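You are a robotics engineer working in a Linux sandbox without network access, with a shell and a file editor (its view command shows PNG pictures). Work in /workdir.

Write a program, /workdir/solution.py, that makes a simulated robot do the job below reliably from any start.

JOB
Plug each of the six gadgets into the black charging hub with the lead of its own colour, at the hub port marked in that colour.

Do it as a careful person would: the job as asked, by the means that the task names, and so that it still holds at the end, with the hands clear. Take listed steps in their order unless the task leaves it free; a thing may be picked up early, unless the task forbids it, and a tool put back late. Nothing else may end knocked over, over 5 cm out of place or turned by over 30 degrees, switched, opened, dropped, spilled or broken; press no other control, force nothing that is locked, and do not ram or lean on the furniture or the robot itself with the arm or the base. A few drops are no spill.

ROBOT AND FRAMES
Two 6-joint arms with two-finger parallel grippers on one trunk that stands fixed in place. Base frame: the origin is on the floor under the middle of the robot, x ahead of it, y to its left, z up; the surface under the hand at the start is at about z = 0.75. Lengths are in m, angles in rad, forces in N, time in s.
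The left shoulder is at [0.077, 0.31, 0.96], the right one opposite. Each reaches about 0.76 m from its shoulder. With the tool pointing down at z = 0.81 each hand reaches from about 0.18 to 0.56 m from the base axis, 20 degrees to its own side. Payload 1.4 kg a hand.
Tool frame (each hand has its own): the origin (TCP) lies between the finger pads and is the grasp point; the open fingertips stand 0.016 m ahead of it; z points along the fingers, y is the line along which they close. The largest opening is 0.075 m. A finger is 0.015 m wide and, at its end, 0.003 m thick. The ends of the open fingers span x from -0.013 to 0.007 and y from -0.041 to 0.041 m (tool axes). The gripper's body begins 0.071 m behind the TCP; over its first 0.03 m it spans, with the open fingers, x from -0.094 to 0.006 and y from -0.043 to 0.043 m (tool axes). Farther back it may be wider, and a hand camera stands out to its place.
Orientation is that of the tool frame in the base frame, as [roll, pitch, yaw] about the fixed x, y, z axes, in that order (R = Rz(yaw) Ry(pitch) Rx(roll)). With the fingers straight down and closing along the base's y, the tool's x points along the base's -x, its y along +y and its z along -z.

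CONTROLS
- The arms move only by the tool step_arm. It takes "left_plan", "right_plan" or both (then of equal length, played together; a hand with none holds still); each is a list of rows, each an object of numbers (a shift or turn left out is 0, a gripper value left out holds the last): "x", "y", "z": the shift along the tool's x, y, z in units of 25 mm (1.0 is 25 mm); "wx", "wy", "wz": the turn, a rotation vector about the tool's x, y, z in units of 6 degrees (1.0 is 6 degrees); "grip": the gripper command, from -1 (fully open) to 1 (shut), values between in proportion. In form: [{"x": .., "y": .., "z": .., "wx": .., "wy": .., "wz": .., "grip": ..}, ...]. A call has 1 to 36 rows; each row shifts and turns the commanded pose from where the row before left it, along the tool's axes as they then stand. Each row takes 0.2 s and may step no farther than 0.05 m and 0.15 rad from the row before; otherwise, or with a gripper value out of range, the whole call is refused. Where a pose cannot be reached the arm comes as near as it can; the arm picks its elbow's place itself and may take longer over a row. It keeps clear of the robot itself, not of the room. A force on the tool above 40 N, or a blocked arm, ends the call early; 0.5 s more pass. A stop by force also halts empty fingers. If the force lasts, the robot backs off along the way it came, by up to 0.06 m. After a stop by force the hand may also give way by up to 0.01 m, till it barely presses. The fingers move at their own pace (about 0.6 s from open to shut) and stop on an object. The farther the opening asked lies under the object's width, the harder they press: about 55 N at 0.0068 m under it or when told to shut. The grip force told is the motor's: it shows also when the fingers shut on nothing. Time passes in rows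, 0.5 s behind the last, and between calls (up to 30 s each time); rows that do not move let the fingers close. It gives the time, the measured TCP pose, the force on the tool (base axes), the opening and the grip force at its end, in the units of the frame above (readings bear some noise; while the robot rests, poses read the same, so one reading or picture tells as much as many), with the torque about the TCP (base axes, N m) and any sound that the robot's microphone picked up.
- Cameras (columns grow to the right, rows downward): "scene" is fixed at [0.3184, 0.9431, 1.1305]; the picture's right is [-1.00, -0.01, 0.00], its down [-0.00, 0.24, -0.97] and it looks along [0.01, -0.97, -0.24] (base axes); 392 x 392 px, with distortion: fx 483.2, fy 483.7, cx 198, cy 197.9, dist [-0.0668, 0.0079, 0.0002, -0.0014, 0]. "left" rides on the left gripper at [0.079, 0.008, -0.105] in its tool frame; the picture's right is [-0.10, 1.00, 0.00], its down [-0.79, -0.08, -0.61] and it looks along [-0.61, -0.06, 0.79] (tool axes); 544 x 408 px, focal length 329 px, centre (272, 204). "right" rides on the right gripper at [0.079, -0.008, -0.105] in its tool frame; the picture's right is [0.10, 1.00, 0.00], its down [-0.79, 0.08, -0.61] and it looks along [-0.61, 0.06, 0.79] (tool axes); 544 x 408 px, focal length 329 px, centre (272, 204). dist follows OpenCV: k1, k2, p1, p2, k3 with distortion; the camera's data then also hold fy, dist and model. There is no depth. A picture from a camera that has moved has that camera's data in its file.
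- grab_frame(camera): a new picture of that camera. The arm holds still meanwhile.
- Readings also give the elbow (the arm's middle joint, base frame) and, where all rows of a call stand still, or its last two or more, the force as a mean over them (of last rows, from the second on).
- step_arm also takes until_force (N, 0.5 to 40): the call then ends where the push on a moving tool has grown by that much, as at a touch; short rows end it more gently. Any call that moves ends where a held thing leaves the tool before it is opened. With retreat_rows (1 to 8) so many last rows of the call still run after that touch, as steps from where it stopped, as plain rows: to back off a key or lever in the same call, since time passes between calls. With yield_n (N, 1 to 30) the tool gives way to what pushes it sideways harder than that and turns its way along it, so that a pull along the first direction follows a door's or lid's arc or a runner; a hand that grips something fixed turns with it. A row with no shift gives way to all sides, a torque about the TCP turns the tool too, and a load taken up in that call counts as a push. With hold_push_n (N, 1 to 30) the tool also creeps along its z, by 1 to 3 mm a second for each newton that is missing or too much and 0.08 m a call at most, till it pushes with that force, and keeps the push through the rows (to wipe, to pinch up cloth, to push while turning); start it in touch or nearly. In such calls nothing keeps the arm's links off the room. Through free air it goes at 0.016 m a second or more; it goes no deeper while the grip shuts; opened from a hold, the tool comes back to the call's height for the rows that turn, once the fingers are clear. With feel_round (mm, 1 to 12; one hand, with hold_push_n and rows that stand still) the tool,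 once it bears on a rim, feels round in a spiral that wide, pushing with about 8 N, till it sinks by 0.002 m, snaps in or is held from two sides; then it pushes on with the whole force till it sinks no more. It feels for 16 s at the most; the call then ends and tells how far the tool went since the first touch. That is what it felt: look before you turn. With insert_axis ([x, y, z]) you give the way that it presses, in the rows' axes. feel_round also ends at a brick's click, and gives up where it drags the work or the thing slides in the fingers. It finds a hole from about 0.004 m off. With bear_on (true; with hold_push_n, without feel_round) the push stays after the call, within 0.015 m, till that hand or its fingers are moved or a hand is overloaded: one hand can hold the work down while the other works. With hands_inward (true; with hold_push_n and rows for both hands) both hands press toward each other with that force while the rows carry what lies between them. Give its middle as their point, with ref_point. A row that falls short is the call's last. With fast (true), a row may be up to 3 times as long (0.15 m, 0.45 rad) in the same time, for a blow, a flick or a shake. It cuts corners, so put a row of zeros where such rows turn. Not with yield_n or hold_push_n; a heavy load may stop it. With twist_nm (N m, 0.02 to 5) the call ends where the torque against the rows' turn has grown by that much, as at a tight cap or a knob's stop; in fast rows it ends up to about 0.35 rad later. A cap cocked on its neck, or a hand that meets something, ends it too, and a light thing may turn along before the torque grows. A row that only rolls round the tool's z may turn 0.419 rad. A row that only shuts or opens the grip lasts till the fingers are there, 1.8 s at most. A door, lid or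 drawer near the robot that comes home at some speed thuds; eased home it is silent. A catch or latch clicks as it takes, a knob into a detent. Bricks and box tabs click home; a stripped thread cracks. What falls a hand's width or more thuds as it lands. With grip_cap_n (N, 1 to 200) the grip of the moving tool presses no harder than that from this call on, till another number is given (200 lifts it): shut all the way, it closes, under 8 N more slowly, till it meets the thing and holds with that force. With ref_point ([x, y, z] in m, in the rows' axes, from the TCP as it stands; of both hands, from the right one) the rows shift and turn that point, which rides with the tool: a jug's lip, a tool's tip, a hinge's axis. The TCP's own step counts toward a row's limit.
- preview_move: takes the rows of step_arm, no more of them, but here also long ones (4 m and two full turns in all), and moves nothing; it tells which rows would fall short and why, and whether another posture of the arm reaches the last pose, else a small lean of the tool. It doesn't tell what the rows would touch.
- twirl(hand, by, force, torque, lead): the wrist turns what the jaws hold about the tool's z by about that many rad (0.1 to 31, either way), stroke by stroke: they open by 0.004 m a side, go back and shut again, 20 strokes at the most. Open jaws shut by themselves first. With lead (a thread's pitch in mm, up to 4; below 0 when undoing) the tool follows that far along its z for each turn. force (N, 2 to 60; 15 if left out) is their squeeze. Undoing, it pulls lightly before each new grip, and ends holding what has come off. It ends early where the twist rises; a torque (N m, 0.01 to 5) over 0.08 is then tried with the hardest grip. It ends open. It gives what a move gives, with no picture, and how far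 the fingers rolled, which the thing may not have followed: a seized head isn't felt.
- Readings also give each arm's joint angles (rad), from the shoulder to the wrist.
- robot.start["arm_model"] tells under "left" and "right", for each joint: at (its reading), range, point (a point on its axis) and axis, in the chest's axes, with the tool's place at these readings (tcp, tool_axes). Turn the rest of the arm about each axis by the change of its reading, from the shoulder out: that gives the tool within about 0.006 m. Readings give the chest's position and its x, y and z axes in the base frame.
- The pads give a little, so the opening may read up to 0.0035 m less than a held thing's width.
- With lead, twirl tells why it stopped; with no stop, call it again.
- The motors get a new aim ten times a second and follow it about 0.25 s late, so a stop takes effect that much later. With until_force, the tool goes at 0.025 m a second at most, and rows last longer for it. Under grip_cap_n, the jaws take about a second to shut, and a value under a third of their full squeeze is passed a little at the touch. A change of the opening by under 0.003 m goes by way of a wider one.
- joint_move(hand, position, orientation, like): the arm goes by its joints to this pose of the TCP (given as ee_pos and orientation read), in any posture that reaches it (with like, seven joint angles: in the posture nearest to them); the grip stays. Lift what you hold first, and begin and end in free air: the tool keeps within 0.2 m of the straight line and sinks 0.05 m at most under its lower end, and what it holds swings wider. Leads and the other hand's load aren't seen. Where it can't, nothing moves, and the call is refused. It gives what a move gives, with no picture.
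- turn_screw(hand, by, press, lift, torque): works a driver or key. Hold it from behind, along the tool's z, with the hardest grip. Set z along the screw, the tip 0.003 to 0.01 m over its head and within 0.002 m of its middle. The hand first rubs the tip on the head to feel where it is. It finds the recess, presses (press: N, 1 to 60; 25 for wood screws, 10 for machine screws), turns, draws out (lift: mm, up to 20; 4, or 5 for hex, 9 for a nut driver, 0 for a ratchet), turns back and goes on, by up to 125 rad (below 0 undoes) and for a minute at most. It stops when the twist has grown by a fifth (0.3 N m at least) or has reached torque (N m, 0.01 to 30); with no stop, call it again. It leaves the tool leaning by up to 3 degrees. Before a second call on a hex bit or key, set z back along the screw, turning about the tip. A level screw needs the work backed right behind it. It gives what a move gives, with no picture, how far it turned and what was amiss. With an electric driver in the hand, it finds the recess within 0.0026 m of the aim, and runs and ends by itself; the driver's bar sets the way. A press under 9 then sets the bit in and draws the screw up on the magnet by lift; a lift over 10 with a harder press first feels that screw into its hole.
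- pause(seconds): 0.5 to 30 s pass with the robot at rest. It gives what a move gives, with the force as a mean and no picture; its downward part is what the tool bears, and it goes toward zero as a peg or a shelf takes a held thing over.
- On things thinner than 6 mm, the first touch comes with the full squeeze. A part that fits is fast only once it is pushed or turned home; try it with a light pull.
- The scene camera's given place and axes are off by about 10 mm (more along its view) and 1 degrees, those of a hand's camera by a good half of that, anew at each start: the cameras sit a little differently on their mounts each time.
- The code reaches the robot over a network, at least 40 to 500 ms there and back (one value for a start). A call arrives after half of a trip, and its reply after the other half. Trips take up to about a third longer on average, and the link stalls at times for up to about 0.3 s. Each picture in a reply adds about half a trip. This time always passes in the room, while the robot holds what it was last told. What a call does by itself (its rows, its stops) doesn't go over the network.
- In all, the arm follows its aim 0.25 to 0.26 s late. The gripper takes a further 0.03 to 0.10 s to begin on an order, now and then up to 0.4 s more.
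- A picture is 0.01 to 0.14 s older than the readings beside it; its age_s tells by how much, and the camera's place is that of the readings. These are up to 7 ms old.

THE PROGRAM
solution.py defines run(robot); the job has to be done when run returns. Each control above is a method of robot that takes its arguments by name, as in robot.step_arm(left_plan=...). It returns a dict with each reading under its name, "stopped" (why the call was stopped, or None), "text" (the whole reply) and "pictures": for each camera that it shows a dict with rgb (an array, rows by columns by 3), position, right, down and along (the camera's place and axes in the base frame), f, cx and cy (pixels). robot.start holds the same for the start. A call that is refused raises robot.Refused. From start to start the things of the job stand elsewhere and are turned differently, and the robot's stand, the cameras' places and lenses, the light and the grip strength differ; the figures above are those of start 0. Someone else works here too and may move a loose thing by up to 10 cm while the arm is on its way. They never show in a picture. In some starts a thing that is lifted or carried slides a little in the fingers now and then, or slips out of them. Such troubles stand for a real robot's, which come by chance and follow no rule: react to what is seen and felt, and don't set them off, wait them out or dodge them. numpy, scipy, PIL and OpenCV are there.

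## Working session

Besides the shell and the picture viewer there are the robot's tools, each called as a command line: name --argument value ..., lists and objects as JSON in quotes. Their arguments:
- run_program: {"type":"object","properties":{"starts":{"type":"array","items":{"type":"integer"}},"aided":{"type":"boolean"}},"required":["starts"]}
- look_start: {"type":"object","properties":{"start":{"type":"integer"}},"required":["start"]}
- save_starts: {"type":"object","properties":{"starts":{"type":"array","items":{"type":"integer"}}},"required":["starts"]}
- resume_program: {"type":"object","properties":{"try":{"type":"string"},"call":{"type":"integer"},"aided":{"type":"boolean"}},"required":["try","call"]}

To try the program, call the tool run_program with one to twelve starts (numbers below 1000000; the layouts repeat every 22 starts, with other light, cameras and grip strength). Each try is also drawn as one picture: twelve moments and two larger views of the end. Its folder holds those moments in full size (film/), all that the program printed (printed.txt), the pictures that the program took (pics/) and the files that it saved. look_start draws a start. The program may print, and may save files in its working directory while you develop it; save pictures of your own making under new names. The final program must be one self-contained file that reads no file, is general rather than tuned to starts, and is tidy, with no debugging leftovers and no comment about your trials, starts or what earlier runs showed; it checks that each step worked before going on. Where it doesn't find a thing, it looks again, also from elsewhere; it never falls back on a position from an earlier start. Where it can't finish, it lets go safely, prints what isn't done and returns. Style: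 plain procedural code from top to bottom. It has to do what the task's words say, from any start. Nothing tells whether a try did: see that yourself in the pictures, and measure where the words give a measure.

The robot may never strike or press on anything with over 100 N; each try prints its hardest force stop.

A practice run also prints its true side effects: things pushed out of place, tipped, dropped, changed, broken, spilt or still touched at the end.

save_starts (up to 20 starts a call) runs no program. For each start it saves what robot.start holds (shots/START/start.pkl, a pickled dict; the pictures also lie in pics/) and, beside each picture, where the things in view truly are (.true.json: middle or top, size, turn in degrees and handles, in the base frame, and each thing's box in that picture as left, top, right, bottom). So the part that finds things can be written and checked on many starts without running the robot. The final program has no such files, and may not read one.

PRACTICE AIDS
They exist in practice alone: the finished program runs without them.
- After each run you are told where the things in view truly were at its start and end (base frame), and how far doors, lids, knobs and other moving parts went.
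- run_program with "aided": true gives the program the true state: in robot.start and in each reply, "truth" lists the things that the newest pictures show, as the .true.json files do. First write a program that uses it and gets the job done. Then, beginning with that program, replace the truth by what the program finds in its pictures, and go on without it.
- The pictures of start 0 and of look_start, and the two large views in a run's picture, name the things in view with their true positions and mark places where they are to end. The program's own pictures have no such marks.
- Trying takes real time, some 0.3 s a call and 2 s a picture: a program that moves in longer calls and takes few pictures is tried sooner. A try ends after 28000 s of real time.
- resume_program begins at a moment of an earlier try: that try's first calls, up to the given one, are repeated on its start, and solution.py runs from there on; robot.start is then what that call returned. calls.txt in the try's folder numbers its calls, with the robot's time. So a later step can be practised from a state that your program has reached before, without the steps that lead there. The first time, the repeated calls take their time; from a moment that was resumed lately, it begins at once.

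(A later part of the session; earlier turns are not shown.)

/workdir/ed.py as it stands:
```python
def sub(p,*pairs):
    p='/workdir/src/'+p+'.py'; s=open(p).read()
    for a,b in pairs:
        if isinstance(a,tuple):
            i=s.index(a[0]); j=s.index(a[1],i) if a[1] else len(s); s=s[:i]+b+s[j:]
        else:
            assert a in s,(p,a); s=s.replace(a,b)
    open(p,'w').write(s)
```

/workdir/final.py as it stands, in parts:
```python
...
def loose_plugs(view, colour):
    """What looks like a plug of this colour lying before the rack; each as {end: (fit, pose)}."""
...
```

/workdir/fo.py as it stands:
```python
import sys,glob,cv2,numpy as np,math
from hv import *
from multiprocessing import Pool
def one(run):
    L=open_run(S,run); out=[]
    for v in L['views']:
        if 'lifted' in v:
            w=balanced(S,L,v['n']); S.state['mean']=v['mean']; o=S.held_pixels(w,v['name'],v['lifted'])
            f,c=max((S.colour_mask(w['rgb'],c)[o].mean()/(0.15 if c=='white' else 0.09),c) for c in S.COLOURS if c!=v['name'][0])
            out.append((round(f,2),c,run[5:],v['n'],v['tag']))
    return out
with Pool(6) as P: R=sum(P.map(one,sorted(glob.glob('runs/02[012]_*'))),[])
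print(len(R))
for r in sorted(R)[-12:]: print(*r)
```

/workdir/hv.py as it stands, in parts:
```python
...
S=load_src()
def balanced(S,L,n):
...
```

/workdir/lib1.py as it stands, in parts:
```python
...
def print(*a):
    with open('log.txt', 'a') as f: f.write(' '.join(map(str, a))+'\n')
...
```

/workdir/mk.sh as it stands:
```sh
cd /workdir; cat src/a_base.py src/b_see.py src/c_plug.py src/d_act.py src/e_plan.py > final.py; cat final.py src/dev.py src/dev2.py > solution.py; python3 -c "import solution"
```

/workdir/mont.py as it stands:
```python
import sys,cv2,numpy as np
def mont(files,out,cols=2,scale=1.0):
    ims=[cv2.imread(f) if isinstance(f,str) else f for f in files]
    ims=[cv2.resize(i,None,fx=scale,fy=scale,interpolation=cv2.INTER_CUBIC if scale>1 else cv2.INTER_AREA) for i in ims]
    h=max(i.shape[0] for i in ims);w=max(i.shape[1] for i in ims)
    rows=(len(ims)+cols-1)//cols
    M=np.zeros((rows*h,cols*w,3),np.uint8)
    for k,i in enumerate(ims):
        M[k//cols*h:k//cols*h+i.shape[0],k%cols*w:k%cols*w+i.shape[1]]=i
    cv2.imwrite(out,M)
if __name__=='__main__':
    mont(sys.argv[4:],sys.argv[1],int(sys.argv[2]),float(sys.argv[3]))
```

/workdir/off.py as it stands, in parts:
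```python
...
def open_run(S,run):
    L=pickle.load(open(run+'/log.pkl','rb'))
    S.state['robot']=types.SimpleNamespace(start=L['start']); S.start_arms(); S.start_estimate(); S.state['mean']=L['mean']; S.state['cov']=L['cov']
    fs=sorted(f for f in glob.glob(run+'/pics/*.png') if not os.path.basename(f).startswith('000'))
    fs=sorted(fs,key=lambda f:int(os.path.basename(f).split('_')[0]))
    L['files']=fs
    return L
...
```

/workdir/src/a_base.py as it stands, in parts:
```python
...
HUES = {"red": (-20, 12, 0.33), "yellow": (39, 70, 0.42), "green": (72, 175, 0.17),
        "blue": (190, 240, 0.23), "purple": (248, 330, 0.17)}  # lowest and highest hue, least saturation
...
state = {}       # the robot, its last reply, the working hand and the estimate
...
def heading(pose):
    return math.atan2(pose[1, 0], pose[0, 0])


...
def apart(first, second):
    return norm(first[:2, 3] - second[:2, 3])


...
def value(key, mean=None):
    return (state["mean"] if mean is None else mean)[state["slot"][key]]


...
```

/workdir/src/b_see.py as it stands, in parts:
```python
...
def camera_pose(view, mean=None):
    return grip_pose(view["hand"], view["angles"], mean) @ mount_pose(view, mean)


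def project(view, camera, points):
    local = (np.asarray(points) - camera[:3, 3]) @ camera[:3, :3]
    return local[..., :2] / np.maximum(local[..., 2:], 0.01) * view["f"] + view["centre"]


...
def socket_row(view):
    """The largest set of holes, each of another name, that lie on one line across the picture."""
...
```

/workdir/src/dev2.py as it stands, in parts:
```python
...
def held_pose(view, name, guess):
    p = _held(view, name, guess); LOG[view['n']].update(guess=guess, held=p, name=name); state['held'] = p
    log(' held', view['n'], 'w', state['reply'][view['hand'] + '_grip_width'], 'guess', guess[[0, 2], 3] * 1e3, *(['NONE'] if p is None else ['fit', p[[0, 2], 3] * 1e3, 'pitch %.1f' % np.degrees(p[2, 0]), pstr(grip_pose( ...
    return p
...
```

```bash
cd /workdir && cat src/d_act.py src/e_plan.py; cat src/dev.py src/dev2.py
```

```text
# ---------------------------------------------------------------- handling plugs

def mate(name):
    return name[0], "gadget" if name[1] == "hub" else "hub"


def home(name):
    return frame(value(name) + (SEATED, 0, 0))


def over(plug, height, skew=0.0):
    """The grip's pose at some height over the place where it takes a plug, turned by skew about the pads."""
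    return level(*plug[:2, 3], height, heading(plug)) @ level(-PINCH / 2, 0, 0, skew) @ frame((-PINCH / 2, 0, 0))


def least_skew(hand, plug):
    """How far the grip must turn from a plug's heading for the arm to reach it; the jaws then set it straight."""
    skews = -SIDE[hand] * np.arange(5) * 0.15
    return next((skew for skew in skews if reaches(hand, over(plug, CARRY, skew), over(plug, 0, skew))), math.inf)


def held_width(hand):
    """The width of what the jaws hold; the pads give a little."""
    return state["reply"][hand + "_grip_width"] + 0.001


def let_go(hand):
    set_jaws(hand, held_width(hand) + 0.008)
    move(hand, frame((0, 0, 0.025)) @ grip_pose(hand) @ frame((-0.006, 0, 0)), stride=0.015)


def pick(hand, name):
    """Close the jaws on a lying plug, with the fingertips on the board, and lift it. Gives its likely pose in the grip."""
    expected, skew = plugs[name], least_skew(hand, plugs[name])
    travel(hand, over(expected, 0.024, skew), opening=BODY[name[1]][1] + 0.012 + 0.015 * abs(skew))
    if name not in recognise(name[0], loose_plugs(look_and_correct(hand), name[0])) or apart(plugs[name], expected) > 0.02:
        return None
    plug = plugs[name]
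    move(hand, over(plug, 0.015, skew), stride=0.012)
    if grip_pose(hand)[2, 3] > 0.023:  # the fingers have come down on something
        return None
    press(hand, over(plug, 0.001, skew), (0, 0, -0.5), stride=0.005)
    set_jaws(hand, 0)
    held = frame(((inv(grip_pose(hand)) @ plug)[0, 3] - 0.001, 0, 0.0025))
    if held_width(hand) > EMPTY:
        clear = frame((min(-0.065 - plug[0, 3], 0), 0, 0)) @ plug  # out from under the plugs in the sockets
        move(hand, over(clear, 0.008, skew), over(clear, 0.024, skew), stride=0.015)
    return held if held_width(hand) > EMPTY else let_go(hand)


def put_down(hand, name, held, spot, low=False):
    """Lay a held plug on a spot; with low it goes there without rising first."""
    goal = spot @ inv(held)
    (move if low else travel)(hand, frame((0, 0, 0.015)) @ goal)
    if held_width(hand) > EMPTY:
        press(hand, goal, (0, 0, -0.5), stride=0.005)
        if state["reply"][hand + "_contact_force"][2] > 2.5:  # unload, or the fingers snap down as they open
            press(hand, grip_pose(hand), (0, 0, 0))
    plugs[name] = level(*(grip_pose(hand) @ held)[:2, 3], 0)
    let_go(hand)


def lay_aside(hand, name, held, low=False):
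    """Lay a badly held plug on a free place near the hand, away from where it lay, to take it anew."""
    here = grip_pose(hand)

    def cost(spot, crowding, skews):
        misfits = apart(spot, plugs[name]) < 0.022, apart(spot, plugs[mate(name)]) < 0.032, skews[hand] == math.inf
        return math.sqrt(crowding) + 60 * apart(spot, here) + 100 * sum(misfits)

    setbacks.append(name)
    best = min(free_spots(name[0]), key=lambda place: cost(*place))[0]
    put_down(hand, name, held, best, low and apart(best, plugs[name]) < 0.06)


def feel_for_socket(hand, target, above):
    """Set the plug's tip on the face above its socket and slide it down; tells whether it caught in the socket.

    target is the grip's pose with the plug home. Gives None if the touch shows that the plug is badly held.
    """
    def offset():
        return gap(grip_pose(hand), target)[:3]

    for _ in range(3):
        move(hand, frame((-0.023, 0, above)) @ target, stride=0.015)
        move(hand, frame((-0.013, 0, above)) @ target, stride=0.005)
        if abs(offset()[1]) < 0.0007:
            break
    press(hand, frame((-0.006, 0, above)) @ target, (0, 0, 0), (5, 0, -0.5), (1.5, 0, -0.2), stride=0.012)
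    face = offset()[0]
    if face > 0.001:
        return None
    lower = 0.6 * max(face + 0.0035, 0)  # a plug that touches late sits nearer the camera than it looked, so higher
    for depth in (0.002 + lower, 0.008 + lower):
        press(hand, frame((face, 0, -depth)) @ target, (1.5, 0, -0.2), stride=0.002)
    return offset()[2] > -0.004 - lower


def push_home(hand):
    """Push a plug that has caught harder and harder, rocking it, till it snaps in or the arm gives up.

    The push slopes down a little, or it would tip the gadget.
    """
    goal, ramp = frame((0.0035, 0, 0.001)) @ grip_pose(hand), [(4, 0, -0.8), (8, 0, -1.6)]
    for force in (10.5, 12.5, 14.5, 17, 19):
        rocking = [(force, y, z - 0.2 * force) for y, z in ((0, 0), (1, -1), (-1, -1), (-1, 1), (1, 1), (0, 0))]
        free, ramp = press(hand, goal, *ramp, *rocking, stride=0.03), []
        if state["snapped"] or not free:
            break
    press(hand, goal, *[(8, 0, -1.6)] * free, (4, 0, -1.5), (0, 0, -0.5))


def insert(hand, name, held):
    """Bring a held plug to its socket and push it home. Tells whether it snapped in."""
    def before(distance, y=0.0, z=0.0):
        """The grip's pose with the plug so far before its socket; y counts towards the lead's other end."""
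        return frame((-distance, y * np.sign(plugs[mate(name)][1, 3] - value(name)[1]), z)) @ home(name) @ inv(held)

    doubt(name, (0.0003, 0.0007, 0.0003))
    for aside in (0.028, 0.04):  # look past the fingers at the socket
        travel(hand, before(0.035, aside, 0.035))
        if held_width(hand) < EMPTY:
            return False
        if name in look_and_correct(hand)["empty"]:
            break
    move(hand, before(0.062, 0, 0.025), before(0.062))
    held, pushes, state["snapped"] = held_pose(look_and_correct(hand), name, held), 0, False
    for y, above in ((-0.7, 3), (-2.5, 3), (1.2, 3), (-0.7, 6), (-4.3, 4), (3, 4)):
        if held is None or held_width(hand) < EMPTY or pushes == 2:
            return False
        caught = feel_for_socket(hand, before(0, y / 1000), above / 1000)
        if caught:
            push_home(hand)
            pushes += 1
            doubt("rack", (0.0005, 0.0003, 0, 0.001))
        if state["snapped"]:
            return True
        move(hand, frame((-0.015, 0, 0)) @ grip_pose(hand), stride=0.015)
        if caught is None:
            break
    doubt(name, (0.001, 0.002, 0.002))
    return False


def carry(hand, name, spot):
    """Take a plug that has just been seen to a spot on the board or, with no spot, into its socket."""
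    held = pick(hand, name)
    if held is None:
        return
    pile[:] = [colour for colour in pile if colour != name[0]] + [name[0]]
    width, there = held_width(hand), plugs[name]
    if width < 0.0105:  # it stood on its edge: tip it over towards the other end of its lead
        roll = math.copysign(0.85, -(inv(over(there, 0)) @ plugs[mate(name)])[1, 3])
        put_down(hand, name, held, level(*there[:2, 3], 0.014, heading(there)) @ frame(turn=(roll, 0, 0)), low=True)
    elif abs(width - BODY[name[1]][1]) > 0.0015 or (setbacks.count(name) < 2 and fouled(look(hand), name, held)):
        lay_aside(hand, name, held, low=True)
    elif spot is not None:
        put_down(hand, name, held, spot)
    elif insert(hand, name, held):
        seated.add(name)
        plugs[name] = home(name)
        let_go(hand)
    elif held_width(hand) > EMPTY:
        lay_aside(hand, name, held)


# ---------------------------------------------------------------- planning

def course(colour):
    """Points along a lead, roughly: a curve that leaves each plug backwards, and the plugs' corners."""
    ends = [plugs[colour, end] for end in BODY]
    slack = 0.6 * math.sqrt(max(LEAD ** 2 - apart(*ends) ** 2, 0))
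    knots = np.vstack([carried(ends[0], [(0.02, 0, 0), (-slack, 0, 0)]), carried(ends[1], [(-slack, 0, 0), (0.02, 0, 0)])])
    part = np.linspace(0, 1, 100)[:, None]
    curve = np.hstack([math.comb(3, k) * part ** k * (1 - part) ** (3 - k) for k in range(4)]) @ knots
    if sum((colour, end) in seated for end in BODY) == 1:  # it hangs from its socket and may swing to either side
        curve = np.vstack([curve + (0, y, 0) for y in (-0.03, 0, 0.03)])
    return np.vstack([curve, *(carried(plugs[colour, end], plug_shape(end)[0]) for end in BODY)])[:, :2]


@functools.lru_cache(None)
def skews_at(x, y):
    """The skew that each hand needs for a plug at this place that has swung round the awkward way."""
    return {hand: least_skew(hand, level(x, y, 0, side * 0.65)) for hand, side in SIDE.items()}


def free_spots(colour):
    """Places to lay a plug of this lead, as (pose, crowding by other leads, skew for each hand)."""
    others = np.vstack([course(other) for other in known_leads() if other != colour] + [(1, 0)])
    spots = []

    def room(x, y):
        return min(ROOM, *(norm(others - (x + ahead, y), axis=1).min() for ahead in (-0.015, 0, 0.015)))

    for y in along_rack(121, 0):
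        x = -0.105 if room(-0.105, y) > room(-0.075, y) + 0.002 else -0.075
        spots.append((level(x, y, 0.0045), ((ROOM - room(x, y)) / 0.009) ** 4, skews_at(x, round(y * 50) / 50)))
    return spots


def next_move(colour, goals):
    """The first of the cheapest moves that take a lead's plugs to their goals, as (hand, name, spot), or None.

    A goal is a range of y on the board, or None for the socket. The plugs go by turns, so that the lead
    is neither pulled tight nor crossed, and are laid down on the way where the other hand has to take over.
    """
    spots, places, hops, arrived = free_spots(colour), [], [], []
    names = [(colour, end) for end in BODY]
    for name, goal in zip(names, goals):
        start = plugs[name], 0, {hand: least_skew(hand, plugs[name]) for hand in SIDE}
        socket = home(name), 0, {hand: math.inf if least_skew(hand, home(name)) else 0 for hand in SIDE}
        places.append([start] if name in seated else [start, socket, *spots])
        skews = np.abs([list(place[2].values()) for place in places[-1]])
        index, y = np.arange(len(skews)), np.array([place[0][1, 3] for place in places[-1]])
        effort = (3 * skews[:, None] + 0.1 * skews).min(2) + [1 + place[1] for place in places[-1]]
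        hops.append(np.where(index >= (1 if goal is None else 2), effort, np.inf))
        arrived.append((name in seated) | (index == 1 if goal is None else (goal[0] <= y) & (y <= goal[1])))
    span = -np.subtract.outer(*([pose[1, 3] for pose, _, _ in each] for each in places)) * np.sign(value(names[1]) - value(names[0]))[1]
    closest = np.full(span.shape, BESIDE - 0.006)
    closest[:2, :2] = BESIDE / 2  # a plug that already lies there is left alone
    strain = np.where(span < closest, np.inf, span + (span / 0.285) ** 8)
    cost = np.where(np.outer(*arrived), 0, np.inf)
    for _ in range(8):
        after = strain + cost
        cost = np.minimum.reduce([cost, (hops[0][:, :, None] + after).min(1), (hops[1] + after[:, None]).min(2)])
    if not 0 < cost[0, 0] < np.inf:
        return None
    firsts = [hops[0][0] + after[:, 0], hops[1][0] + after[0]]
    end = int(firsts[1].min() < firsts[0].min())
    index = firsts[end].argmin()
    (start, _, here), (spot, _, there) = places[end][0], places[end][index]
    leftward = (rack_pose() @ (start + 2 * spot))[1, 3]
    hand = min(SIDE, key=lambda hand: 3 * abs(here[hand]) + 0.1 * abs(there[hand]) - 0.5 * SIDE[hand] * leftward)
    return hand, names[end], None if index == 1 else spot


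def bring(colour, goals):
    """Move one lead's plugs to their goals, looking before and after each move. Tells whether they got there."""
    in_sight = set()
    for _ in range(20):
        step = next_move(colour, goals)
        if step is None or setbacks.count(step[1]) > 6:
            break
        hand, name, spot = step
        if name in in_sight:
            carry(hand, name, spot)
        in_sight = set() if name in seated else find(hand, name)
        if name not in seated | in_sight:
            break
    return all(name in seated or goal and goal[0] <= plugs[name][1, 3] <= goal[1]
               for name, goal in zip(itertools.product([colour], BODY), goals))


def known_leads():
    return [colour for colour in COLOURS if all((colour, end) in known for end in BODY for known in (plugs, sockets))]


def next_job(colours):
    """Which of these leads to move next and where to, so that no loose plug gets buried under another lead.

    A lead is plugged in at both ends, or at its gadget with its other plug laid beside it, or it is set aside
    before the hub. A layout lists (colour, y of the hub plug, y of the gadget plug, loose plugs), uppermost last.
    """
    ports = [value(name)[1] for name in sockets if name[1] == "hub"]
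    low, high = min(ports), max(ports)

    def jobs(colour, y_hub, y_gadget, loose):
        port, socket = (value((colour, end))[1] for end in BODY)
        way = math.copysign(BESIDE, port - socket)
        yield (None, None), (colour, port, socket, 0)
        if loose == 2:
            yield ((socket + way - 0.012, socket + way + 0.012), None), (colour, socket + way, socket, 1)
            if not low < (y_hub + y_gadget) / 2 < high:
                for middle in (low + 0.05, high - 0.05):
                    yield ((middle - 0.043, middle + 0.043),) * 2, (colour, middle + way / 2, middle - way / 2, 2)

    @functools.lru_cache(None)
    def cheapest(layout):
        options = []
        for rank, lead in enumerate(layout):
            rest = layout[:rank] + layout[rank + 1:]
            above = sum(other[0] in pile or other not in start for other in layout[rank + 1:]
                        if max(other[1:3]) > min(lead[1:3]) and min(other[1:3]) < max(lead[1:3]))
            for goals, after in jobs(*lead):
                buried = sum(min(after[1:3]) - ROOM < y < max(after[1:3]) + ROOM for other in rest for y in other[1:1 + other[3]])
                effort = lead[3] + 0.1 * sum(other[3] for other in rest) * abs(after[2] - lead[2])  # short ways first: they clear the board
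                options.append((above + (0.5 if after[3] == 2 else buried), effort, lead[0], goals, rest + (after,) * bool(after[3])))
        least = min((option[0] for option in options), default=0)
        return min(((3 * trouble + effort + cheapest(then)[0], *job) for trouble, effort, *job, then in options if trouble == least),
                   key=lambda option: option[0], default=(0,))

    order = sorted(colours, key=lambda colour: pile.index(colour) if colour in pile else -1)
    start = tuple((colour, *(plugs[colour, end][1, 3] for end in BODY), sum((colour, end) not in seated for end in BODY))
                  for colour in order)
    return cheapest(start)[1:]


# ---------------------------------------------------------------- the job

def inspect():
    """Look along the rack once more; a socket that shows empty isn't done."""
    for y in along_rack(4, 0.04):
        goal = level(-0.09, y, 0.11)
        travel(hand_on_side(goal), goal, opening=0.02)
        seated.difference_update(look_and_correct(hand_on_side(goal))["empty"])


def unfinished(colours):
    return [colour for colour in colours if not all((colour, end) in seated for end in BODY)]


def work():
    for _ in range(3):
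        if len(sockets) < len(NAMES):
            survey()
        search(unfinished(COLOURS), grip_pose(state["working"])[1, 3])
        waiting = known_leads()
        while waiting := unfinished(waiting):
            colour, goals = next_job(waiting)
            if not bring(colour, goals):
                waiting.remove(colour)
        inspect()
        if not unfinished(COLOURS):
            break


def run(robot):
    state["robot"] = robot
    start_arms()
    start_estimate()
    try:
        work()
    except robot.Refused as refusal:
        print(f"Stopped, as the robot refused a move: {refusal}")
        arms[state["working"]]["aim"] = read_pose(state["working"])
        let_go(state["working"])
    park(state["working"])
    for colour, end in sorted(set(NAMES) - seated):
        print(f"Not done: the {colour} lead isn't plugged into the {end}.")


# ---- development hooks
import pickle, time
np.set_printoptions(precision=1, suppress=True, linewidth=220)
LOG = []
def log(*a):
    with open('log.txt', 'a') as f: f.write('%6.1f ' % state['reply']['clock'] + ' '.join(map(str, a)) + '\n')
def truth(name):
    for t in state['reply'].get('truth') or state.get('truth') or []:
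        if t['name'] == '%s %s plug' % (name[0], 'usb' if name[1] == 'hub' else 'small'): return t
def tstr(name):
    t = truth(name)
    if not t or 'B' not in state: return '-'
    p = carried(inv(state['B']), t['centre']) * 1e3
    return '(%.1f %.1f %.0f y%.0f t%s h%.0f)' % (*p, t.get('yaw', 0) + 90 - np.degrees(heading(state['B'])), t.get('tilt'), np.diff(t['foot_top_z'])[0] * 1e3)
def hubmid(): return np.mean([value(n)[1] for n in NAMES[::2]])
def pstr(P): return '(%.1f %.1f %.1f y%.1f p%.1f r%.1f)' % (*((P[:3, 3] - [0, hubmid(), 0]) * 1e3), np.degrees(heading(P)), np.degrees(P[2, 0]), np.degrees(P[2, 1]))
def board():
    PY = {'red usb': -.30, 'red small': -.25, 'white small': -.19, 'white usb': -.14, 'blue usb': -.08, 'blue small': -.03, 'yellow small': .03, 'yellow usb': .08, 'purple small': .14, 'purple usb': .19, 'green usb': .25, 'green small': .30}
    A = np.array([[PY[t['name'][:-5]], *t['centre'][:2]] for t in state['robot'].start.get('truth', []) if 'plug' in t['name']])
    if len(A):
        a, b = np.polyfit(A[:, 0], A[:, 1], 1); c, d = np.polyfit(A[:, 0], A[:, 2], 1)
        state['B'] = level(b, d, 0.764, np.arctan2(-a, c)) @ frame([0.063, 0, 0])
_look = look
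def look(hand, **k):
    v = _look(hand, **k); state['calls'] = state.get('calls', 0) + 1
    v['n'] = len(LOG)
    LOG.append(dict({k: x for k, x in v.items() if k != 'rgb'}, mean=state['mean'].copy(), reply={k: x for k, x in state['reply'].items() if k != 'pictures'}, tag=state.get('tag'), call=state['calls'], plugs=dict(plugs), seated=set(seated)))
    return v
MOVES = []
_drive = drive
def drive(hand, aims, opening=None, stride=0.04):
    q0 = arms[hand]['angles'].copy(); state['calls'] = state.get('calls', 0) + 1
    ok = _drive(hand, aims, opening, stride)
    qa = solve(hand, aims[-1], lambda at: forward(hand, at)[0], arms[hand]['angles'])[0]
    MOVES.append(dict(hand=hand, q0=q0, aim=qa, q=arms[hand]['angles'].copy(), n=len(aims), stride=stride, tag=state.get('tag'), sag=arms[hand]['sag'].copy(), ok=ok, pose=grip_pose(hand), t=state['reply']['clock'], F=state['reply'][hand + '_contact_force']))
    extra = [l.replace('; the commanded pose is now the measured one', ';=')[:200] for l in state['reply']['text'].split('\n') if 'reach' in l or not l.startswith(('clock', 'left', 'right', 'chest', 'stops so'))]
    if extra: log('      ', extra)
    return ok
def dump():
    pickle.dump(dict(views=LOG, moves=MOVES, B=state.get('B'), mean=state['mean'], cov=state['cov'], start={k: v for k, v in state['robot'].start.items() if k != 'pictures'}), open('log.pkl', 'wb'))
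def draw(view, camera, fits, tag):
    im = (np.clip(view['rgb'][:, :, ::-1] * 1.3, 0, 1) * 255).astype(np.uint8)
    big = cv2.resize(im, None, fx=2, fy=2)
    for end, pose in fits:
        for part in plug_shape(end):
            pts = (project(view, camera, carried(pose, part)) * 2 + 0.5) * 16
            cv2.polylines(big, [cv2.convexHull(pts.round().astype(np.int32))], True, (255, 255, 0), 1, cv2.LINE_AA, 4)
    cv2.imwrite('d%03d_%s.jpg' % (view['n'], tag), big[::-1, ::-1])
N = {c[0].upper() + ('u' if e == 'hub' else 's'): (c, e) for c, e in NAMES}
I = {v: k for k, v in N.items()}
_recognise = recognise
def recognise(colour, sightings):
    r = _recognise(colour, sightings)
    if state.get('tag'): log(' see', len(LOG) - 1, ['%.2f/%.2f' % (s['hub'][0], s['gadget'][0]) for s in sightings], *['%s %s true %s' % (I[n], pstr(plugs[n]), tstr(n)) for n in sorted(r)])
    return r
_held = held_pose
def held_pose(view, name, guess):
    p = _held(view, name, guess); LOG[view['n']].update(guess=guess, held=p, name=name); state['held'] = p
    log(' held', view['n'], 'w', state['reply'][view['hand'] + '_grip_width'], 'guess', guess[[0, 2], 3] * 1e3, *(['NONE'] if p is None else ['fit', p[[0, 2], 3] * 1e3, 'pitch %.1f' % np.degrees(p[2, 0]), pstr(grip_pose(view['hand']) @ p)]), 'true', tstr(name), 'own', name in view['empty'], len(view['empty']))
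    return p
_fouled = fouled
def fouled(view, name, held):
    r = _fouled(view, name, held); LOG[view['n']].update(lifted=held, name=name)
    if r: log('  FOULED', view['n'])
    return r
_sn = lay_aside
def lay_aside(hand, name, *a, **k):
    log('  RELAY'); _sn(hand, name, *a, **k); state['bad'] = state.get('bad', 0) + 0.5
_lac = look_and_correct
def look_and_correct(hand):
    a = grip_pose(hand); v = _lac(hand); d = gap(grip_pose(hand), a)[:3] * 1e3
    LOG[v['n']].update(mean=state['mean'].copy(), before=LOG[v['n']]['mean'], empty=v['empty'])
    if norm(d) > 1.5: log('  innov', v['n'], len(v['empty']), d)
    if seated & set(v['empty']): log('  EMPTY', v['n'], seated & set(v['empty']))
    return v
_move = move
def move(hand, *goals, **k):
    r = _move(hand, *goals, **k); name = state.get('ins'); F = k.get('forces')
    if name and state.get('held') is not None and (F or k.get('stride') == 0.005):
        kind = 'near' if not F else 'slide' if k['stride'] == 0.002 else 'touch' if k['stride'] == 0.012 else 'ease' if F[-1][0] == 0 else 'push %s' % F[-1][0]
        log('   ' + kind, gap(grip_pose(hand) @ state['held'], home(name))[:3] * 1e3, tstr(name), state['reply'][hand + '_contact_force'] if F else '')
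    if not r and not F: log('  MOVE FAILED', pstr(goals[-1]))
    return r
class Enough(Exception): pass
_insert = insert
def insert(hand, name, held):
    state['ins'] = name; state['held'] = None; r = _insert(hand, name, held); state['ins'] = None
    if not r: log('  INSERT FAILED'); state['bad'] = state.get('bad', 0) + 1
    return r
_pick = pick
def pick(hand, name):
    k = least_skew(hand, plugs[name])
    if k: log('  SKEW', k)
    r = _pick(hand, name); state['bad'] = state.get('bad', 0) + (r is None)
    log('  PICK FAILED' if r is None else '  picked', state['reply'][hand + '_grip_width'], 'z %.1f' % (MOVES[-2]['pose'][2, 3] * 1e3), tstr(name)); return r
_carry = carry
def carry(hand, name, spot):
    if state['reply']['clock'] > 3000: raise Enough
    state['tag'] = I[name] + ('!' if spot is None else '%.0f' % ((spot[1, 3] - hubmid()) * 1e3))
    log('==', state['tag'], hand, 'call', state['calls']); state['seq'] = state.get('seq', []) + [state['tag']]
    _carry(hand, name, spot); log('  done', tstr(name))
_search = search
def search(colours, *a):
    log('SEARCH', colours); r = _search(colours, *a); state['tag'] = state.get('tag') or 'first'
    log('found', *['%s %s' % (I[n], pstr(plugs[n])) for n in sorted(r)]); return r
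_survey = survey
def survey():
    _survey(); log('survey', {I[n]: 1 for n in sockets}, np.array([value(n)[1] - hubmid() for n in NAMES]) * 1e3, value('rack') * 1e3)
_run = run
def run(robot):
    state['robot'] = robot; board()
    try: _run(robot)
    except Enough: print('CUT OFF')
    finally:
        print(len(state.get('seq', [])), 'moves'); dump()
```

```bash
cd /workdir && cat off.py && cat > q1.py <<'E'
from hv import *
np.set_printoptions(precision=4,suppress=True,linewidth=200)
for run,n in (('021_start210',57),('024_start325',62),('020_start138',63),('024_start321',62),('024_start327',69)):
    L=open_run(S,'runs/'+run); V=L['views']; v=V[n]; w=balanced(S,L,n); S.state['mean']=v['mean']; name=V[n+1]['name']; P=V[n+1]['plugs']
    print(run,n,name,P[name][:3,3],v['tag'])
    for k in range(4):
        S.HUES['red']=(-20,12+1.5*k,0.33)
        print('  ',k,[({e:(round(f,2),p[:2,3],round(S.heading(p),2)) for e,(f,p) in s.items()}) for s in S.loose_plugs(w,'red')])
E
python3 q1.py
```

```text
"""offline helpers: rebuild views from a run's log.pkl"""
import pickle,glob,json,cv2,numpy as np,types,os
def load_src(files=('a_base','b_see','c_plug')):
    S=types.ModuleType('S'); exec('\n'.join(open('/workdir/src/%s.py'%f).read() for f in files),S.__dict__); return S
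def open_run(S,run):
    L=pickle.load(open(run+'/log.pkl','rb'))
    S.state['robot']=types.SimpleNamespace(start=L['start']); S.start_arms(); S.start_estimate(); S.state['mean']=L['mean']; S.state['cov']=L['cov']
    fs=sorted(f for f in glob.glob(run+'/pics/*.png') if not os.path.basename(f).startswith('000'))
    fs=sorted(fs,key=lambda f:int(os.path.basename(f).split('_')[0]))
    L['files']=fs
    return L
def view(S,L,n):
    v=dict(L['views'][n]); rgb=cv2.imread(L['files'][n])[:,:,::-1]
    v['rgb']=cv2.GaussianBlur(np.asarray(rgb,np.float32)/255,(0,0),0.7); S.state['mean']=v['mean']; return v
021_start210 57 ('red', 'gadget') [-0.06   -0.3048  0.0045] Rs-31
   0 [{'hub': (np.float64(0.83), array([-0.0729, -0.3056]), -0.02), 'gadget': (np.float64(0.98), array([-0.06  , -0.3048]), 0.0)}, {'hub': (np.float64(0.95), array([-0.0597, -0.3562]), 0.0), 'gadget': (np.float64(0.83), array([-0.0604, -0.3556]), 0.02)}]
   1 [{'hub': (np.float64(0.84), array([-0.0726, -0.3049]), 0.0), 'gadget': (np.float64(0.99), array([-0.0601, -0.3046]), 0.0)}, {'hub': (np.float64(0.96), array([-0.06  , -0.3562]), 0.0), 'gadget': (np.float64(0.82), array([-0.0612, -0.3562]), 0.0)}]
   2 [{'gadget': (np.float64(0.82), array([-0.061 , -0.3564]), 0.0), 'hub': (np.float64(0.98), array([-0.0599, -0.3562]), 0.0)}, {'hub': (np.float64(0.85), array([-0.0722, -0.3059]), -0.04), 'gadget': (np.float64(0.98), array([-0.0607, -0.305 ]), -0.02)}]
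   3 [{'gadget': (np.float64(0.83), array([-0.061 , -0.3565]), 0.0), 'hub': (np.float64(0.99), array([-0.0602, -0.3562]), 0.0)}, {'hub': (np.float64(0.88), array([-0.0722, -0.3059]), -0.04), 'gadget': (np.float64(0.98), array([-0.0606, -0.305 ]), -0.02)}]
024_start325 62 ('red', 'gadget') [-0.0599 -0.2224  0.0045] Rs-30
   0 [{'hub': (np.float64(0.75), array([-0.0722, -0.2227]), 0.0), 'gadget': (np.float64(0.93), array([-0.0597, -0.2224]), 0.0)}, {'hub': (np.float64(0.89), array([-0.059 , -0.2742]), 0.0), 'gadget': (np.float64(0.8), array([-0.0597, -0.2744]), 0.0)}]
   1 [{'hub': (np.float64(0.77), array([-0.0727, -0.2227]), 0.0), 'gadget': (np.float64(0.95), array([-0.0602, -0.2227]), 0.0)}, {'hub': (np.float64(0.94), array([-0.0591, -0.2742]), 0.0), 'gadget': (np.float64(0.82), array([-0.0601, -0.2742]), 0.0)}]
   2 [{'hub': (np.float64(0.81), array([-0.0724, -0.2235]), -0.02), 'gadget': (np.float64(0.97), array([-0.0602, -0.2227]), 0.0)}, {'hub': (np.float64(0.96), array([-0.059 , -0.2742]), 0.0), 'gadget': (np.float64(0.82), array([-0.0602, -0.2742]), 0.0)}]
   3 [{'hub': (np.float64(0.84), array([-0.0597, -0.2226]), 0.0), 'gadget': (np.float64(0.98), array([-0.06  , -0.2226]), 0.0)}, {'gadget': (np.float64(0.82), array([-0.0604, -0.2742]), 0.0), 'hub': (np.float64(0.98), array([-0.0595, -0.274 ]), 0.0)}]
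020_start138 63 ('red', 'gadget') [-0.0746  0.0467  0.0045] Rs!
   0 [{'hub': (np.float64(0.76), array([-0.0869,  0.0426]), 0.41), 'gadget': (np.float64(0.92), array([-0.0747,  0.0467]), 0.4)}, {'hub': (np.float64(0.89), array([-0.0693,  0.0109]), 0.26), 'gadget': (np.float64(0.81), array([-0.0695,  0.0115]), 0.28)}]
   1 [{'hub': (np.float64(0.77), array([-0.0848,  0.0429]), 0.4), 'gadget': (np.float64(0.95), array([-0.0742,  0.0471]), 0.41)}, {'hub': (np.float64(0.93), array([-0.0692,  0.0109]), 0.26), 'gadget': (np.float64(0.81), array([-0.0703,  0.0112]), 0.28)}]
   2 [{'hub': (np.float64(0.81), array([-0.0863,  0.0423]), 0.4), 'gadget': (np.float64(0.96), array([-0.0742,  0.0471]), 0.41)}, {'gadget': (np.float64(0.81), array([-0.0708,  0.0112]), 0.28), 'hub': (np.float64(0.95), array([-0.0694,  0.0109]), 0.26)}]
   3 [{'hub': (np.float64(0.83), array([-0.0861,  0.0424]), 0.4), 'gadget': (np.float64(0.97), array([-0.0743,  0.047 ]), 0.4)}, {'gadget': (np.float64(0.81), array([-0.0705,  0.0112]), 0.28), 'hub': (np.float64(0.96), array([-0.0697,  0.0109]), 0.26)}]
024_start321 62 ('red', 'gadget') [-0.0596 -0.1207  0.0045] Rs-35
   0 [{'hub': (np.float64(0.74), array([-0.0738, -0.1204]), 0.0), 'gadget': (np.float64(0.9), array([-0.0596, -0.1207]), 0.0)}, {'hub': (np.float64(0.86), array([-0.0588, -0.172 ]), 0.0), 'gadget': (np.float64(0.81), array([-0.059 , -0.1714]), 0.02)}]
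   1 [{'hub': (np.float64(0.78), array([-0.0739, -0.1204]), 0.0), 'gadget': (np.float64(0.96), array([-0.0591, -0.1207]), 0.0)}, {'hub': (np.float64(0.91), array([-0.059, -0.172]), 0.0), 'gadget': (np.float64(0.82), array([-0.0605, -0.1714]), 0.02)}]
   2 [{'hub': (np.float64(0.82), array([-0.0738, -0.1203]), 0.0), 'gadget': (np.float64(0.98), array([-0.0593, -0.1206]), 0.0)}, {'hub': (np.float64(0.94), array([-0.0594, -0.1718]), 0.0), 'gadget': (np.float64(0.82), array([-0.0604, -0.172 ]), 0.0)}]
   3 [{'hub': (np.float64(0.84), array([-0.0732, -0.1204]), 0.0), 'gadget': (np.float64(0.98), array([-0.0597, -0.1207]), 0.0)}, {'hub': (np.float64(0.96), array([-0.0597, -0.1717]), 0.0), 'gadget': (np.float64(0.82), array([-0.0608, -0.1719]), 0.0)}]
024_start327 69 ('red', 'gadget') [-0.0744  0.0001  0.0045] Rs!
   0 [{'hub': (np.float64(0.87), array([-0.067 , -0.0366]), 0.34), 'gadget': (np.float64(0.8), array([-0.0671, -0.0373]), 0.32)}, {'hub': (np.float64(0.7), array([-0.0842, -0.0036]), 0.43), 'gadget': (np.float64(0.84), array([-0.0747,  0.    ]), 0.43)}]
   1 [{'gadget': (np.float64(0.81), array([-0.0671, -0.0374]), 0.32), 'hub': (np.float64(0.92), array([-0.0667, -0.0367]), 0.34)}, {'hub': (np.float64(0.77), array([-0.0856, -0.0041]), 0.43), 'gadget': (np.float64(0.89), array([-0.0744,  0.0002]), 0.43)}]
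   2 [{'gadget': (np.float64(0.81), array([-0.0682, -0.0372]), 0.34), 'hub': (np.float64(0.95), array([-0.0669, -0.0366]), 0.35)}, {'hub': (np.float64(0.82), array([-0.0864, -0.0044]), 0.44), 'gadget': (np.float64(0.94), array([-0.0742,  0.0005]), 0.43)}]
   3 [{'gadget': (np.float64(0.82), array([-0.0678, -0.0366]), 0.37), 'hub': (np.float64(0.97), array([-0.0668, -0.0366]), 0.35)}, {'hub': (np.float64(0.84), array([-0.0861, -0.0038]), 0.46), 'gadget': (np.float64(0.96), array([-0.0745,  0.0002]), 0.43)}]
```

```bash
cd /workdir && cp -r src src_024 && python3 - <<'E'
from ed import sub
sub('c_plug',('& (brightness > 0.2)','& (brightness > 0.14)'),('apart(sighting["hub"][1], earlier["hub"][1])','apart(sighting["gadget"][1], earlier["gadget"][1])'))
sub('a_base',('"red": (-20, 12, 0.33)','"red": (-20, 15, 0.33)'))
E
diff -r src src_024; sed -i "s#runs/02\[012\]_\*#runs/02[0124]_*#" fo.py; time python3 fo.py
```

```text
diff -r src/a_base.py src_024/a_base.py
31c31
< HUES = {"red": (-20, 15, 0.33), "yellow": (39, 70, 0.42), "green": (72, 175, 0.17),
---
> HUES = {"red": (-20, 12, 0.33), "yellow": (39, 70, 0.42), "green": (72, 175, 0.17),
diff -r src/c_plug.py src_024/c_plug.py
48c48
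<     return (saturation < np.minimum(0.65 * around, 0.3)) & (brightness > 0.14)
---
>     return (saturation < np.minimum(0.65 * around, 0.3)) & (brightness > 0.2)
92c92
<             if all(apart(sighting["gadget"][1], earlier["gadget"][1]) > 0.011 for earlier in sightings[:count])]
---
>             if all(apart(sighting["hub"][1], earlier["hub"][1]) > 0.011 for earlier in sightings[:count])]
1076
0.55 purple 024_start327 59 Bu265
0.55 purple 024_start329 52 Bs240
0.56 white 020_start136 36 Gu115
0.58 purple 024_start308 54 Bs!
0.6 white 024_start329 38 Gu115
0.61 red 024_start327 34 Pu55
0.62 purple 021_start219 48 Bs240
0.64 purple 022_start200 62 Bu265
0.7 white 021_start203 85 Pu!
0.71 white 022_start203 102 Pu!
1.1 green 022_start227 81 Ru190
1.86 red 021_start206 115 Bu!
real	0m31.624s
user	0m59.576s
sys	0m1.807s
```

```bash
cd /workdir && cat > q2.py <<'E'
import glob,cv2,numpy as np
from hv import *
from multiprocessing import Pool
cv2.setNumThreads(1)
def one(run):
    L=open_run(S,run); V=L['views']; H=[]; K=[]
    for v in V:
        n=v['n']
        if 'guess' in v and v['name'][0]=='red':
            w=balanced(S,L,n); S.state['mean']=v['mean']; r=[]
            for hi in (12,15):
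                S.HUES['red']=(-20,hi,0.33); p=S.held_pose(w,v['name'],v['guess'])
                r.append([np.nan]*3 if p is None else [p[0,3]*1e3,p[2,3]*1e3,np.degrees(p[2,0])])
            H.append((run[5:],n,v['name'][1],np.array(r)))
        if n<24 and not v.get('tag') and 'empty' not in v and v['reply'][v['hand']+'_grip_width']<0.04:
            w=balanced(S,L,n); r=[]
            for hi in (12,15):
                S.HUES['red']=(-20,hi,0.33); r.append(S.socket_row(w))
            K.append((run[5:],n,set(r[0])-set(r[1]),set(r[1])-set(r[0]),max([np.abs(r[0][k]-r[1][k]).max() for k in r[0] if k in r[1]],default=0)))
    return H,K
with Pool(4) as P: R=P.map(one,sorted(glob.glob('runs/02[04]_*')))
H=sum((r[0] for r in R),[]); K=sum((r[1] for r in R),[])
np.set_printoptions(precision=2,suppress=True,linewidth=200)
for e in ('hub','gadget'):
    A=np.array([h[3] for h in H if h[2]==e]); print(e,len(A),'mean',A.mean(0).ravel(),'std',A.std(0).ravel(),'max diff',np.abs(A[:,0]-A[:,1]).max(0))
print(len(K))
for k in K:
    if k[2] or k[3] or k[4]>0.3: print(k)
E
time python3 q2.py
```

```text
hub 24 mean [ 9.15  2.41 -1.49  8.85  2.45 -0.95] std [1.3  0.36 0.93 1.16 0.41 0.66] max diff [1.28 0.55 2.06]
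gadget 25 mean [ 8.35  2.46 -0.4   8.08  2.55  0.22] std [0.93 0.56 0.51 0.86 0.67 0.61] max diff [1.2  0.55 1.8 ]
480
('020_start132', 12, set(), {('red', 'hub')}, np.float64(0.0))
('020_start133', 14, set(), {('red', 'hub')}, np.float64(0.0))
('020_start134', 10, set(), {('red', 'hub')}, np.float64(0.0))
('020_start134', 14, set(), {('red', 'hub')}, np.float64(0.0))
('020_start134', 19, set(), {('red', 'hub')}, np.float64(0.0))
('020_start135', 19, set(), {('red', 'hub')}, np.float64(0.0))
('020_start138', 19, set(), {('red', 'hub')}, np.float64(0.0))
('020_start139', 13, set(), {('red', 'hub')}, np.float64(0.0))
('020_start139', 14, set(), {('red', 'hub')}, np.float64(0.0))
('020_start139', 17, set(), {('red', 'hub')}, np.float64(0.0))
('020_start141', 18, set(), set(), np.float64(0.3911764705882206))
('020_start146', 19, set(), {('red', 'hub')}, np.float64(0.0))
('020_start152', 17, set(), {('red', 'hub')}, np.float64(0.0))
('020_start153', 10, set(), {('red', 'hub')}, np.float64(0.0))
('020_start153', 13, set(), {('red', 'hub')}, np.float64(0.0))
('020_start153', 14, set(), {('red', 'hub')}, np.float64(0.0))
('020_start153', 17, set(), {('red', 'hub')}, np.float64(0.0))
('020_start153', 19, set(), {('red', 'hub')}, np.float64(0.0))
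('020_start153', 21, set(), {('red', 'hub')}, np.float64(0.0))
('024_start308', 2, set(), {('red', 'hub')}, np.float64(0.0))
('024_start308', 17, set(), {('red', 'hub')}, np.float64(0.0))
('024_start308', 19, set(), {('red', 'hub')}, np.float64(0.0))
('024_start308', 21, set(), {('red', 'hub')}, np.float64(0.0))
('024_start313', 14, set(), {('red', 'hub')}, np.float64(0.0))
('024_start319', 19, set(), {('red', 'hub')}, np.float64(0.0))
('024_start320', 2, set(), {('red', 'hub')}, np.float64(0.0))
('024_start320', 12, set(), {('red', 'hub')}, np.float64(0.0))
('024_start320', 20, set(), {('red', 'hub')}, np.float64(0.0))
('024_start321', 19, set(), {('red', 'hub')}, np.float64(0.0))
('024_start324', 15, set(), {('red', 'hub')}, np.float64(0.0))
('024_start324', 19, {('green', 'gadget')}, {('red', 'hub')}, np.float64(0.0))
('024_start325', 14, set(), {('red', 'hub')}, np.float64(0.0))
('024_start325', 15, set(), {('red', 'hub')}, np.float64(0.0))
('024_start325', 17, set(), {('red', 'hub')}, np.float64(0.0))
('024_start326', 20, set(), {('red', 'hub')}, np.float64(0.0))
('024_start327', 12, set(), {('red', 'hub')}, np.float64(0.0))
('024_start327', 15, set(), {('red', 'hub')}, np.float64(0.0))
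('024_start329', 20, set(), {('red', 'hub')}, np.float64(0.0))
real	2m26.962s
user	4m47.471s
sys	0m0.602s
```

```bash
cd /workdir && cat > q3.py <<'E'
import glob,cv2,numpy as np
from hv import *
from multiprocessing import Pool
cv2.setNumThreads(1)
def one(run):
    L=open_run(S,run); V=L['views']; K=[]
    first=next(v for v in V if 'empty' in v); mean=first['before']
    for v in V[:first['n']]:
        n=v['n']
        if v['reply'][v['hand']+'_grip_width']<0.04:
            w=balanced(S,L,n); S.state['mean']=mean
            for name,px in S.socket_row(w).items():
                K.append((float(np.abs(S.project(w,S.camera_pose(w),S.value(name))-px).max()),run[5:],n,name))
    return K
with Pool(4) as P: K=sum(P.map(one,sorted(glob.glob('runs/02[014]_*'))),[])
print(len(K))
for k in sorted(K)[-10:]: print(k)
for name in S.NAMES:
    e=[k[0] for k in K if k[3]==name]; print(name,len(e),round(np.mean(e),2),round(max(e),2),'fewest',min(sum(k[3]==name and k[1]==r for k in K) for r in {k[1] for k in K}))
E
time python3 q3.py
```

```text
4513
(2.8983738266990144, '024_start318', 10, ('purple', 'hub'))
(3.1887533711067135, '024_start318', 10, ('white', 'hub'))
(3.263611197226165, '024_start320', 19, ('yellow', 'hub'))
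(3.3111519005411196, '021_start208', 10, ('blue', 'hub'))
(3.4241254060525534, '024_start318', 10, ('green', 'hub'))
(3.428482976381133, '024_start319', 10, ('blue', 'hub'))
(3.626969560110581, '024_start319', 10, ('yellow', 'hub'))
(4.066618906101212, '024_start318', 10, ('yellow', 'hub'))
(4.447039550791317, '024_start318', 10, ('blue', 'hub'))
(299.5357702125896, '020_start141', 21, ('yellow', 'hub'))
('red', 'hub') 331 0.32 2.5 fewest 6
('red', 'gadget') 285 0.32 1.4 fewest 5
('yellow', 'hub') 499 0.95 299.54 fewest 10
('yellow', 'gadget') 379 0.32 2.52 fewest 8
('green', 'hub') 494 0.35 3.42 fewest 9
('green', 'gadget') 361 0.32 1.85 fewest 7
('blue', 'hub') 424 0.41 4.45 fewest 6
('blue', 'gadget') 211 0.33 1.39 fewest 3
('purple', 'hub') 469 0.34 2.9 fewest 10
('purple', 'gadget') 350 0.33 2.66 fewest 7
('white', 'hub') 492 0.33 3.19 fewest 11
('white', 'gadget') 218 0.34 1.54 fewest 3
real	1m52.335s
user	3m39.526s
sys	0m0.860s
```

```bash
cd /workdir && sh mk.sh && cp final.py solution.py && python3 -c "import solution" && (python3 -m pyflakes solution.py 2>&1 | head) ; grep -n "open(\|pickle\|truth\|imwrite\|print(" solution.py; wc solution.py; awk 'length>125' solution.py | wc -l; python3 -c "print([(n,n%22) for n in (397,398,399,400,402,403,405,410,411,416,417,396)])"
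```

```text
python3.13: No module named pyflakes
956:        print(f"Stopped, as the robot refused a move: {refusal}")
961:        print(f"Not done: the {colour} lead isn't plugged into the {end}.")
  961  5883 45656 solution.py
6
[(397, 1), (398, 2), (399, 3), (400, 4), (402, 6), (403, 7), (405, 9), (410, 14), (411, 15), (416, 20), (417, 21), (396, 0)]
```

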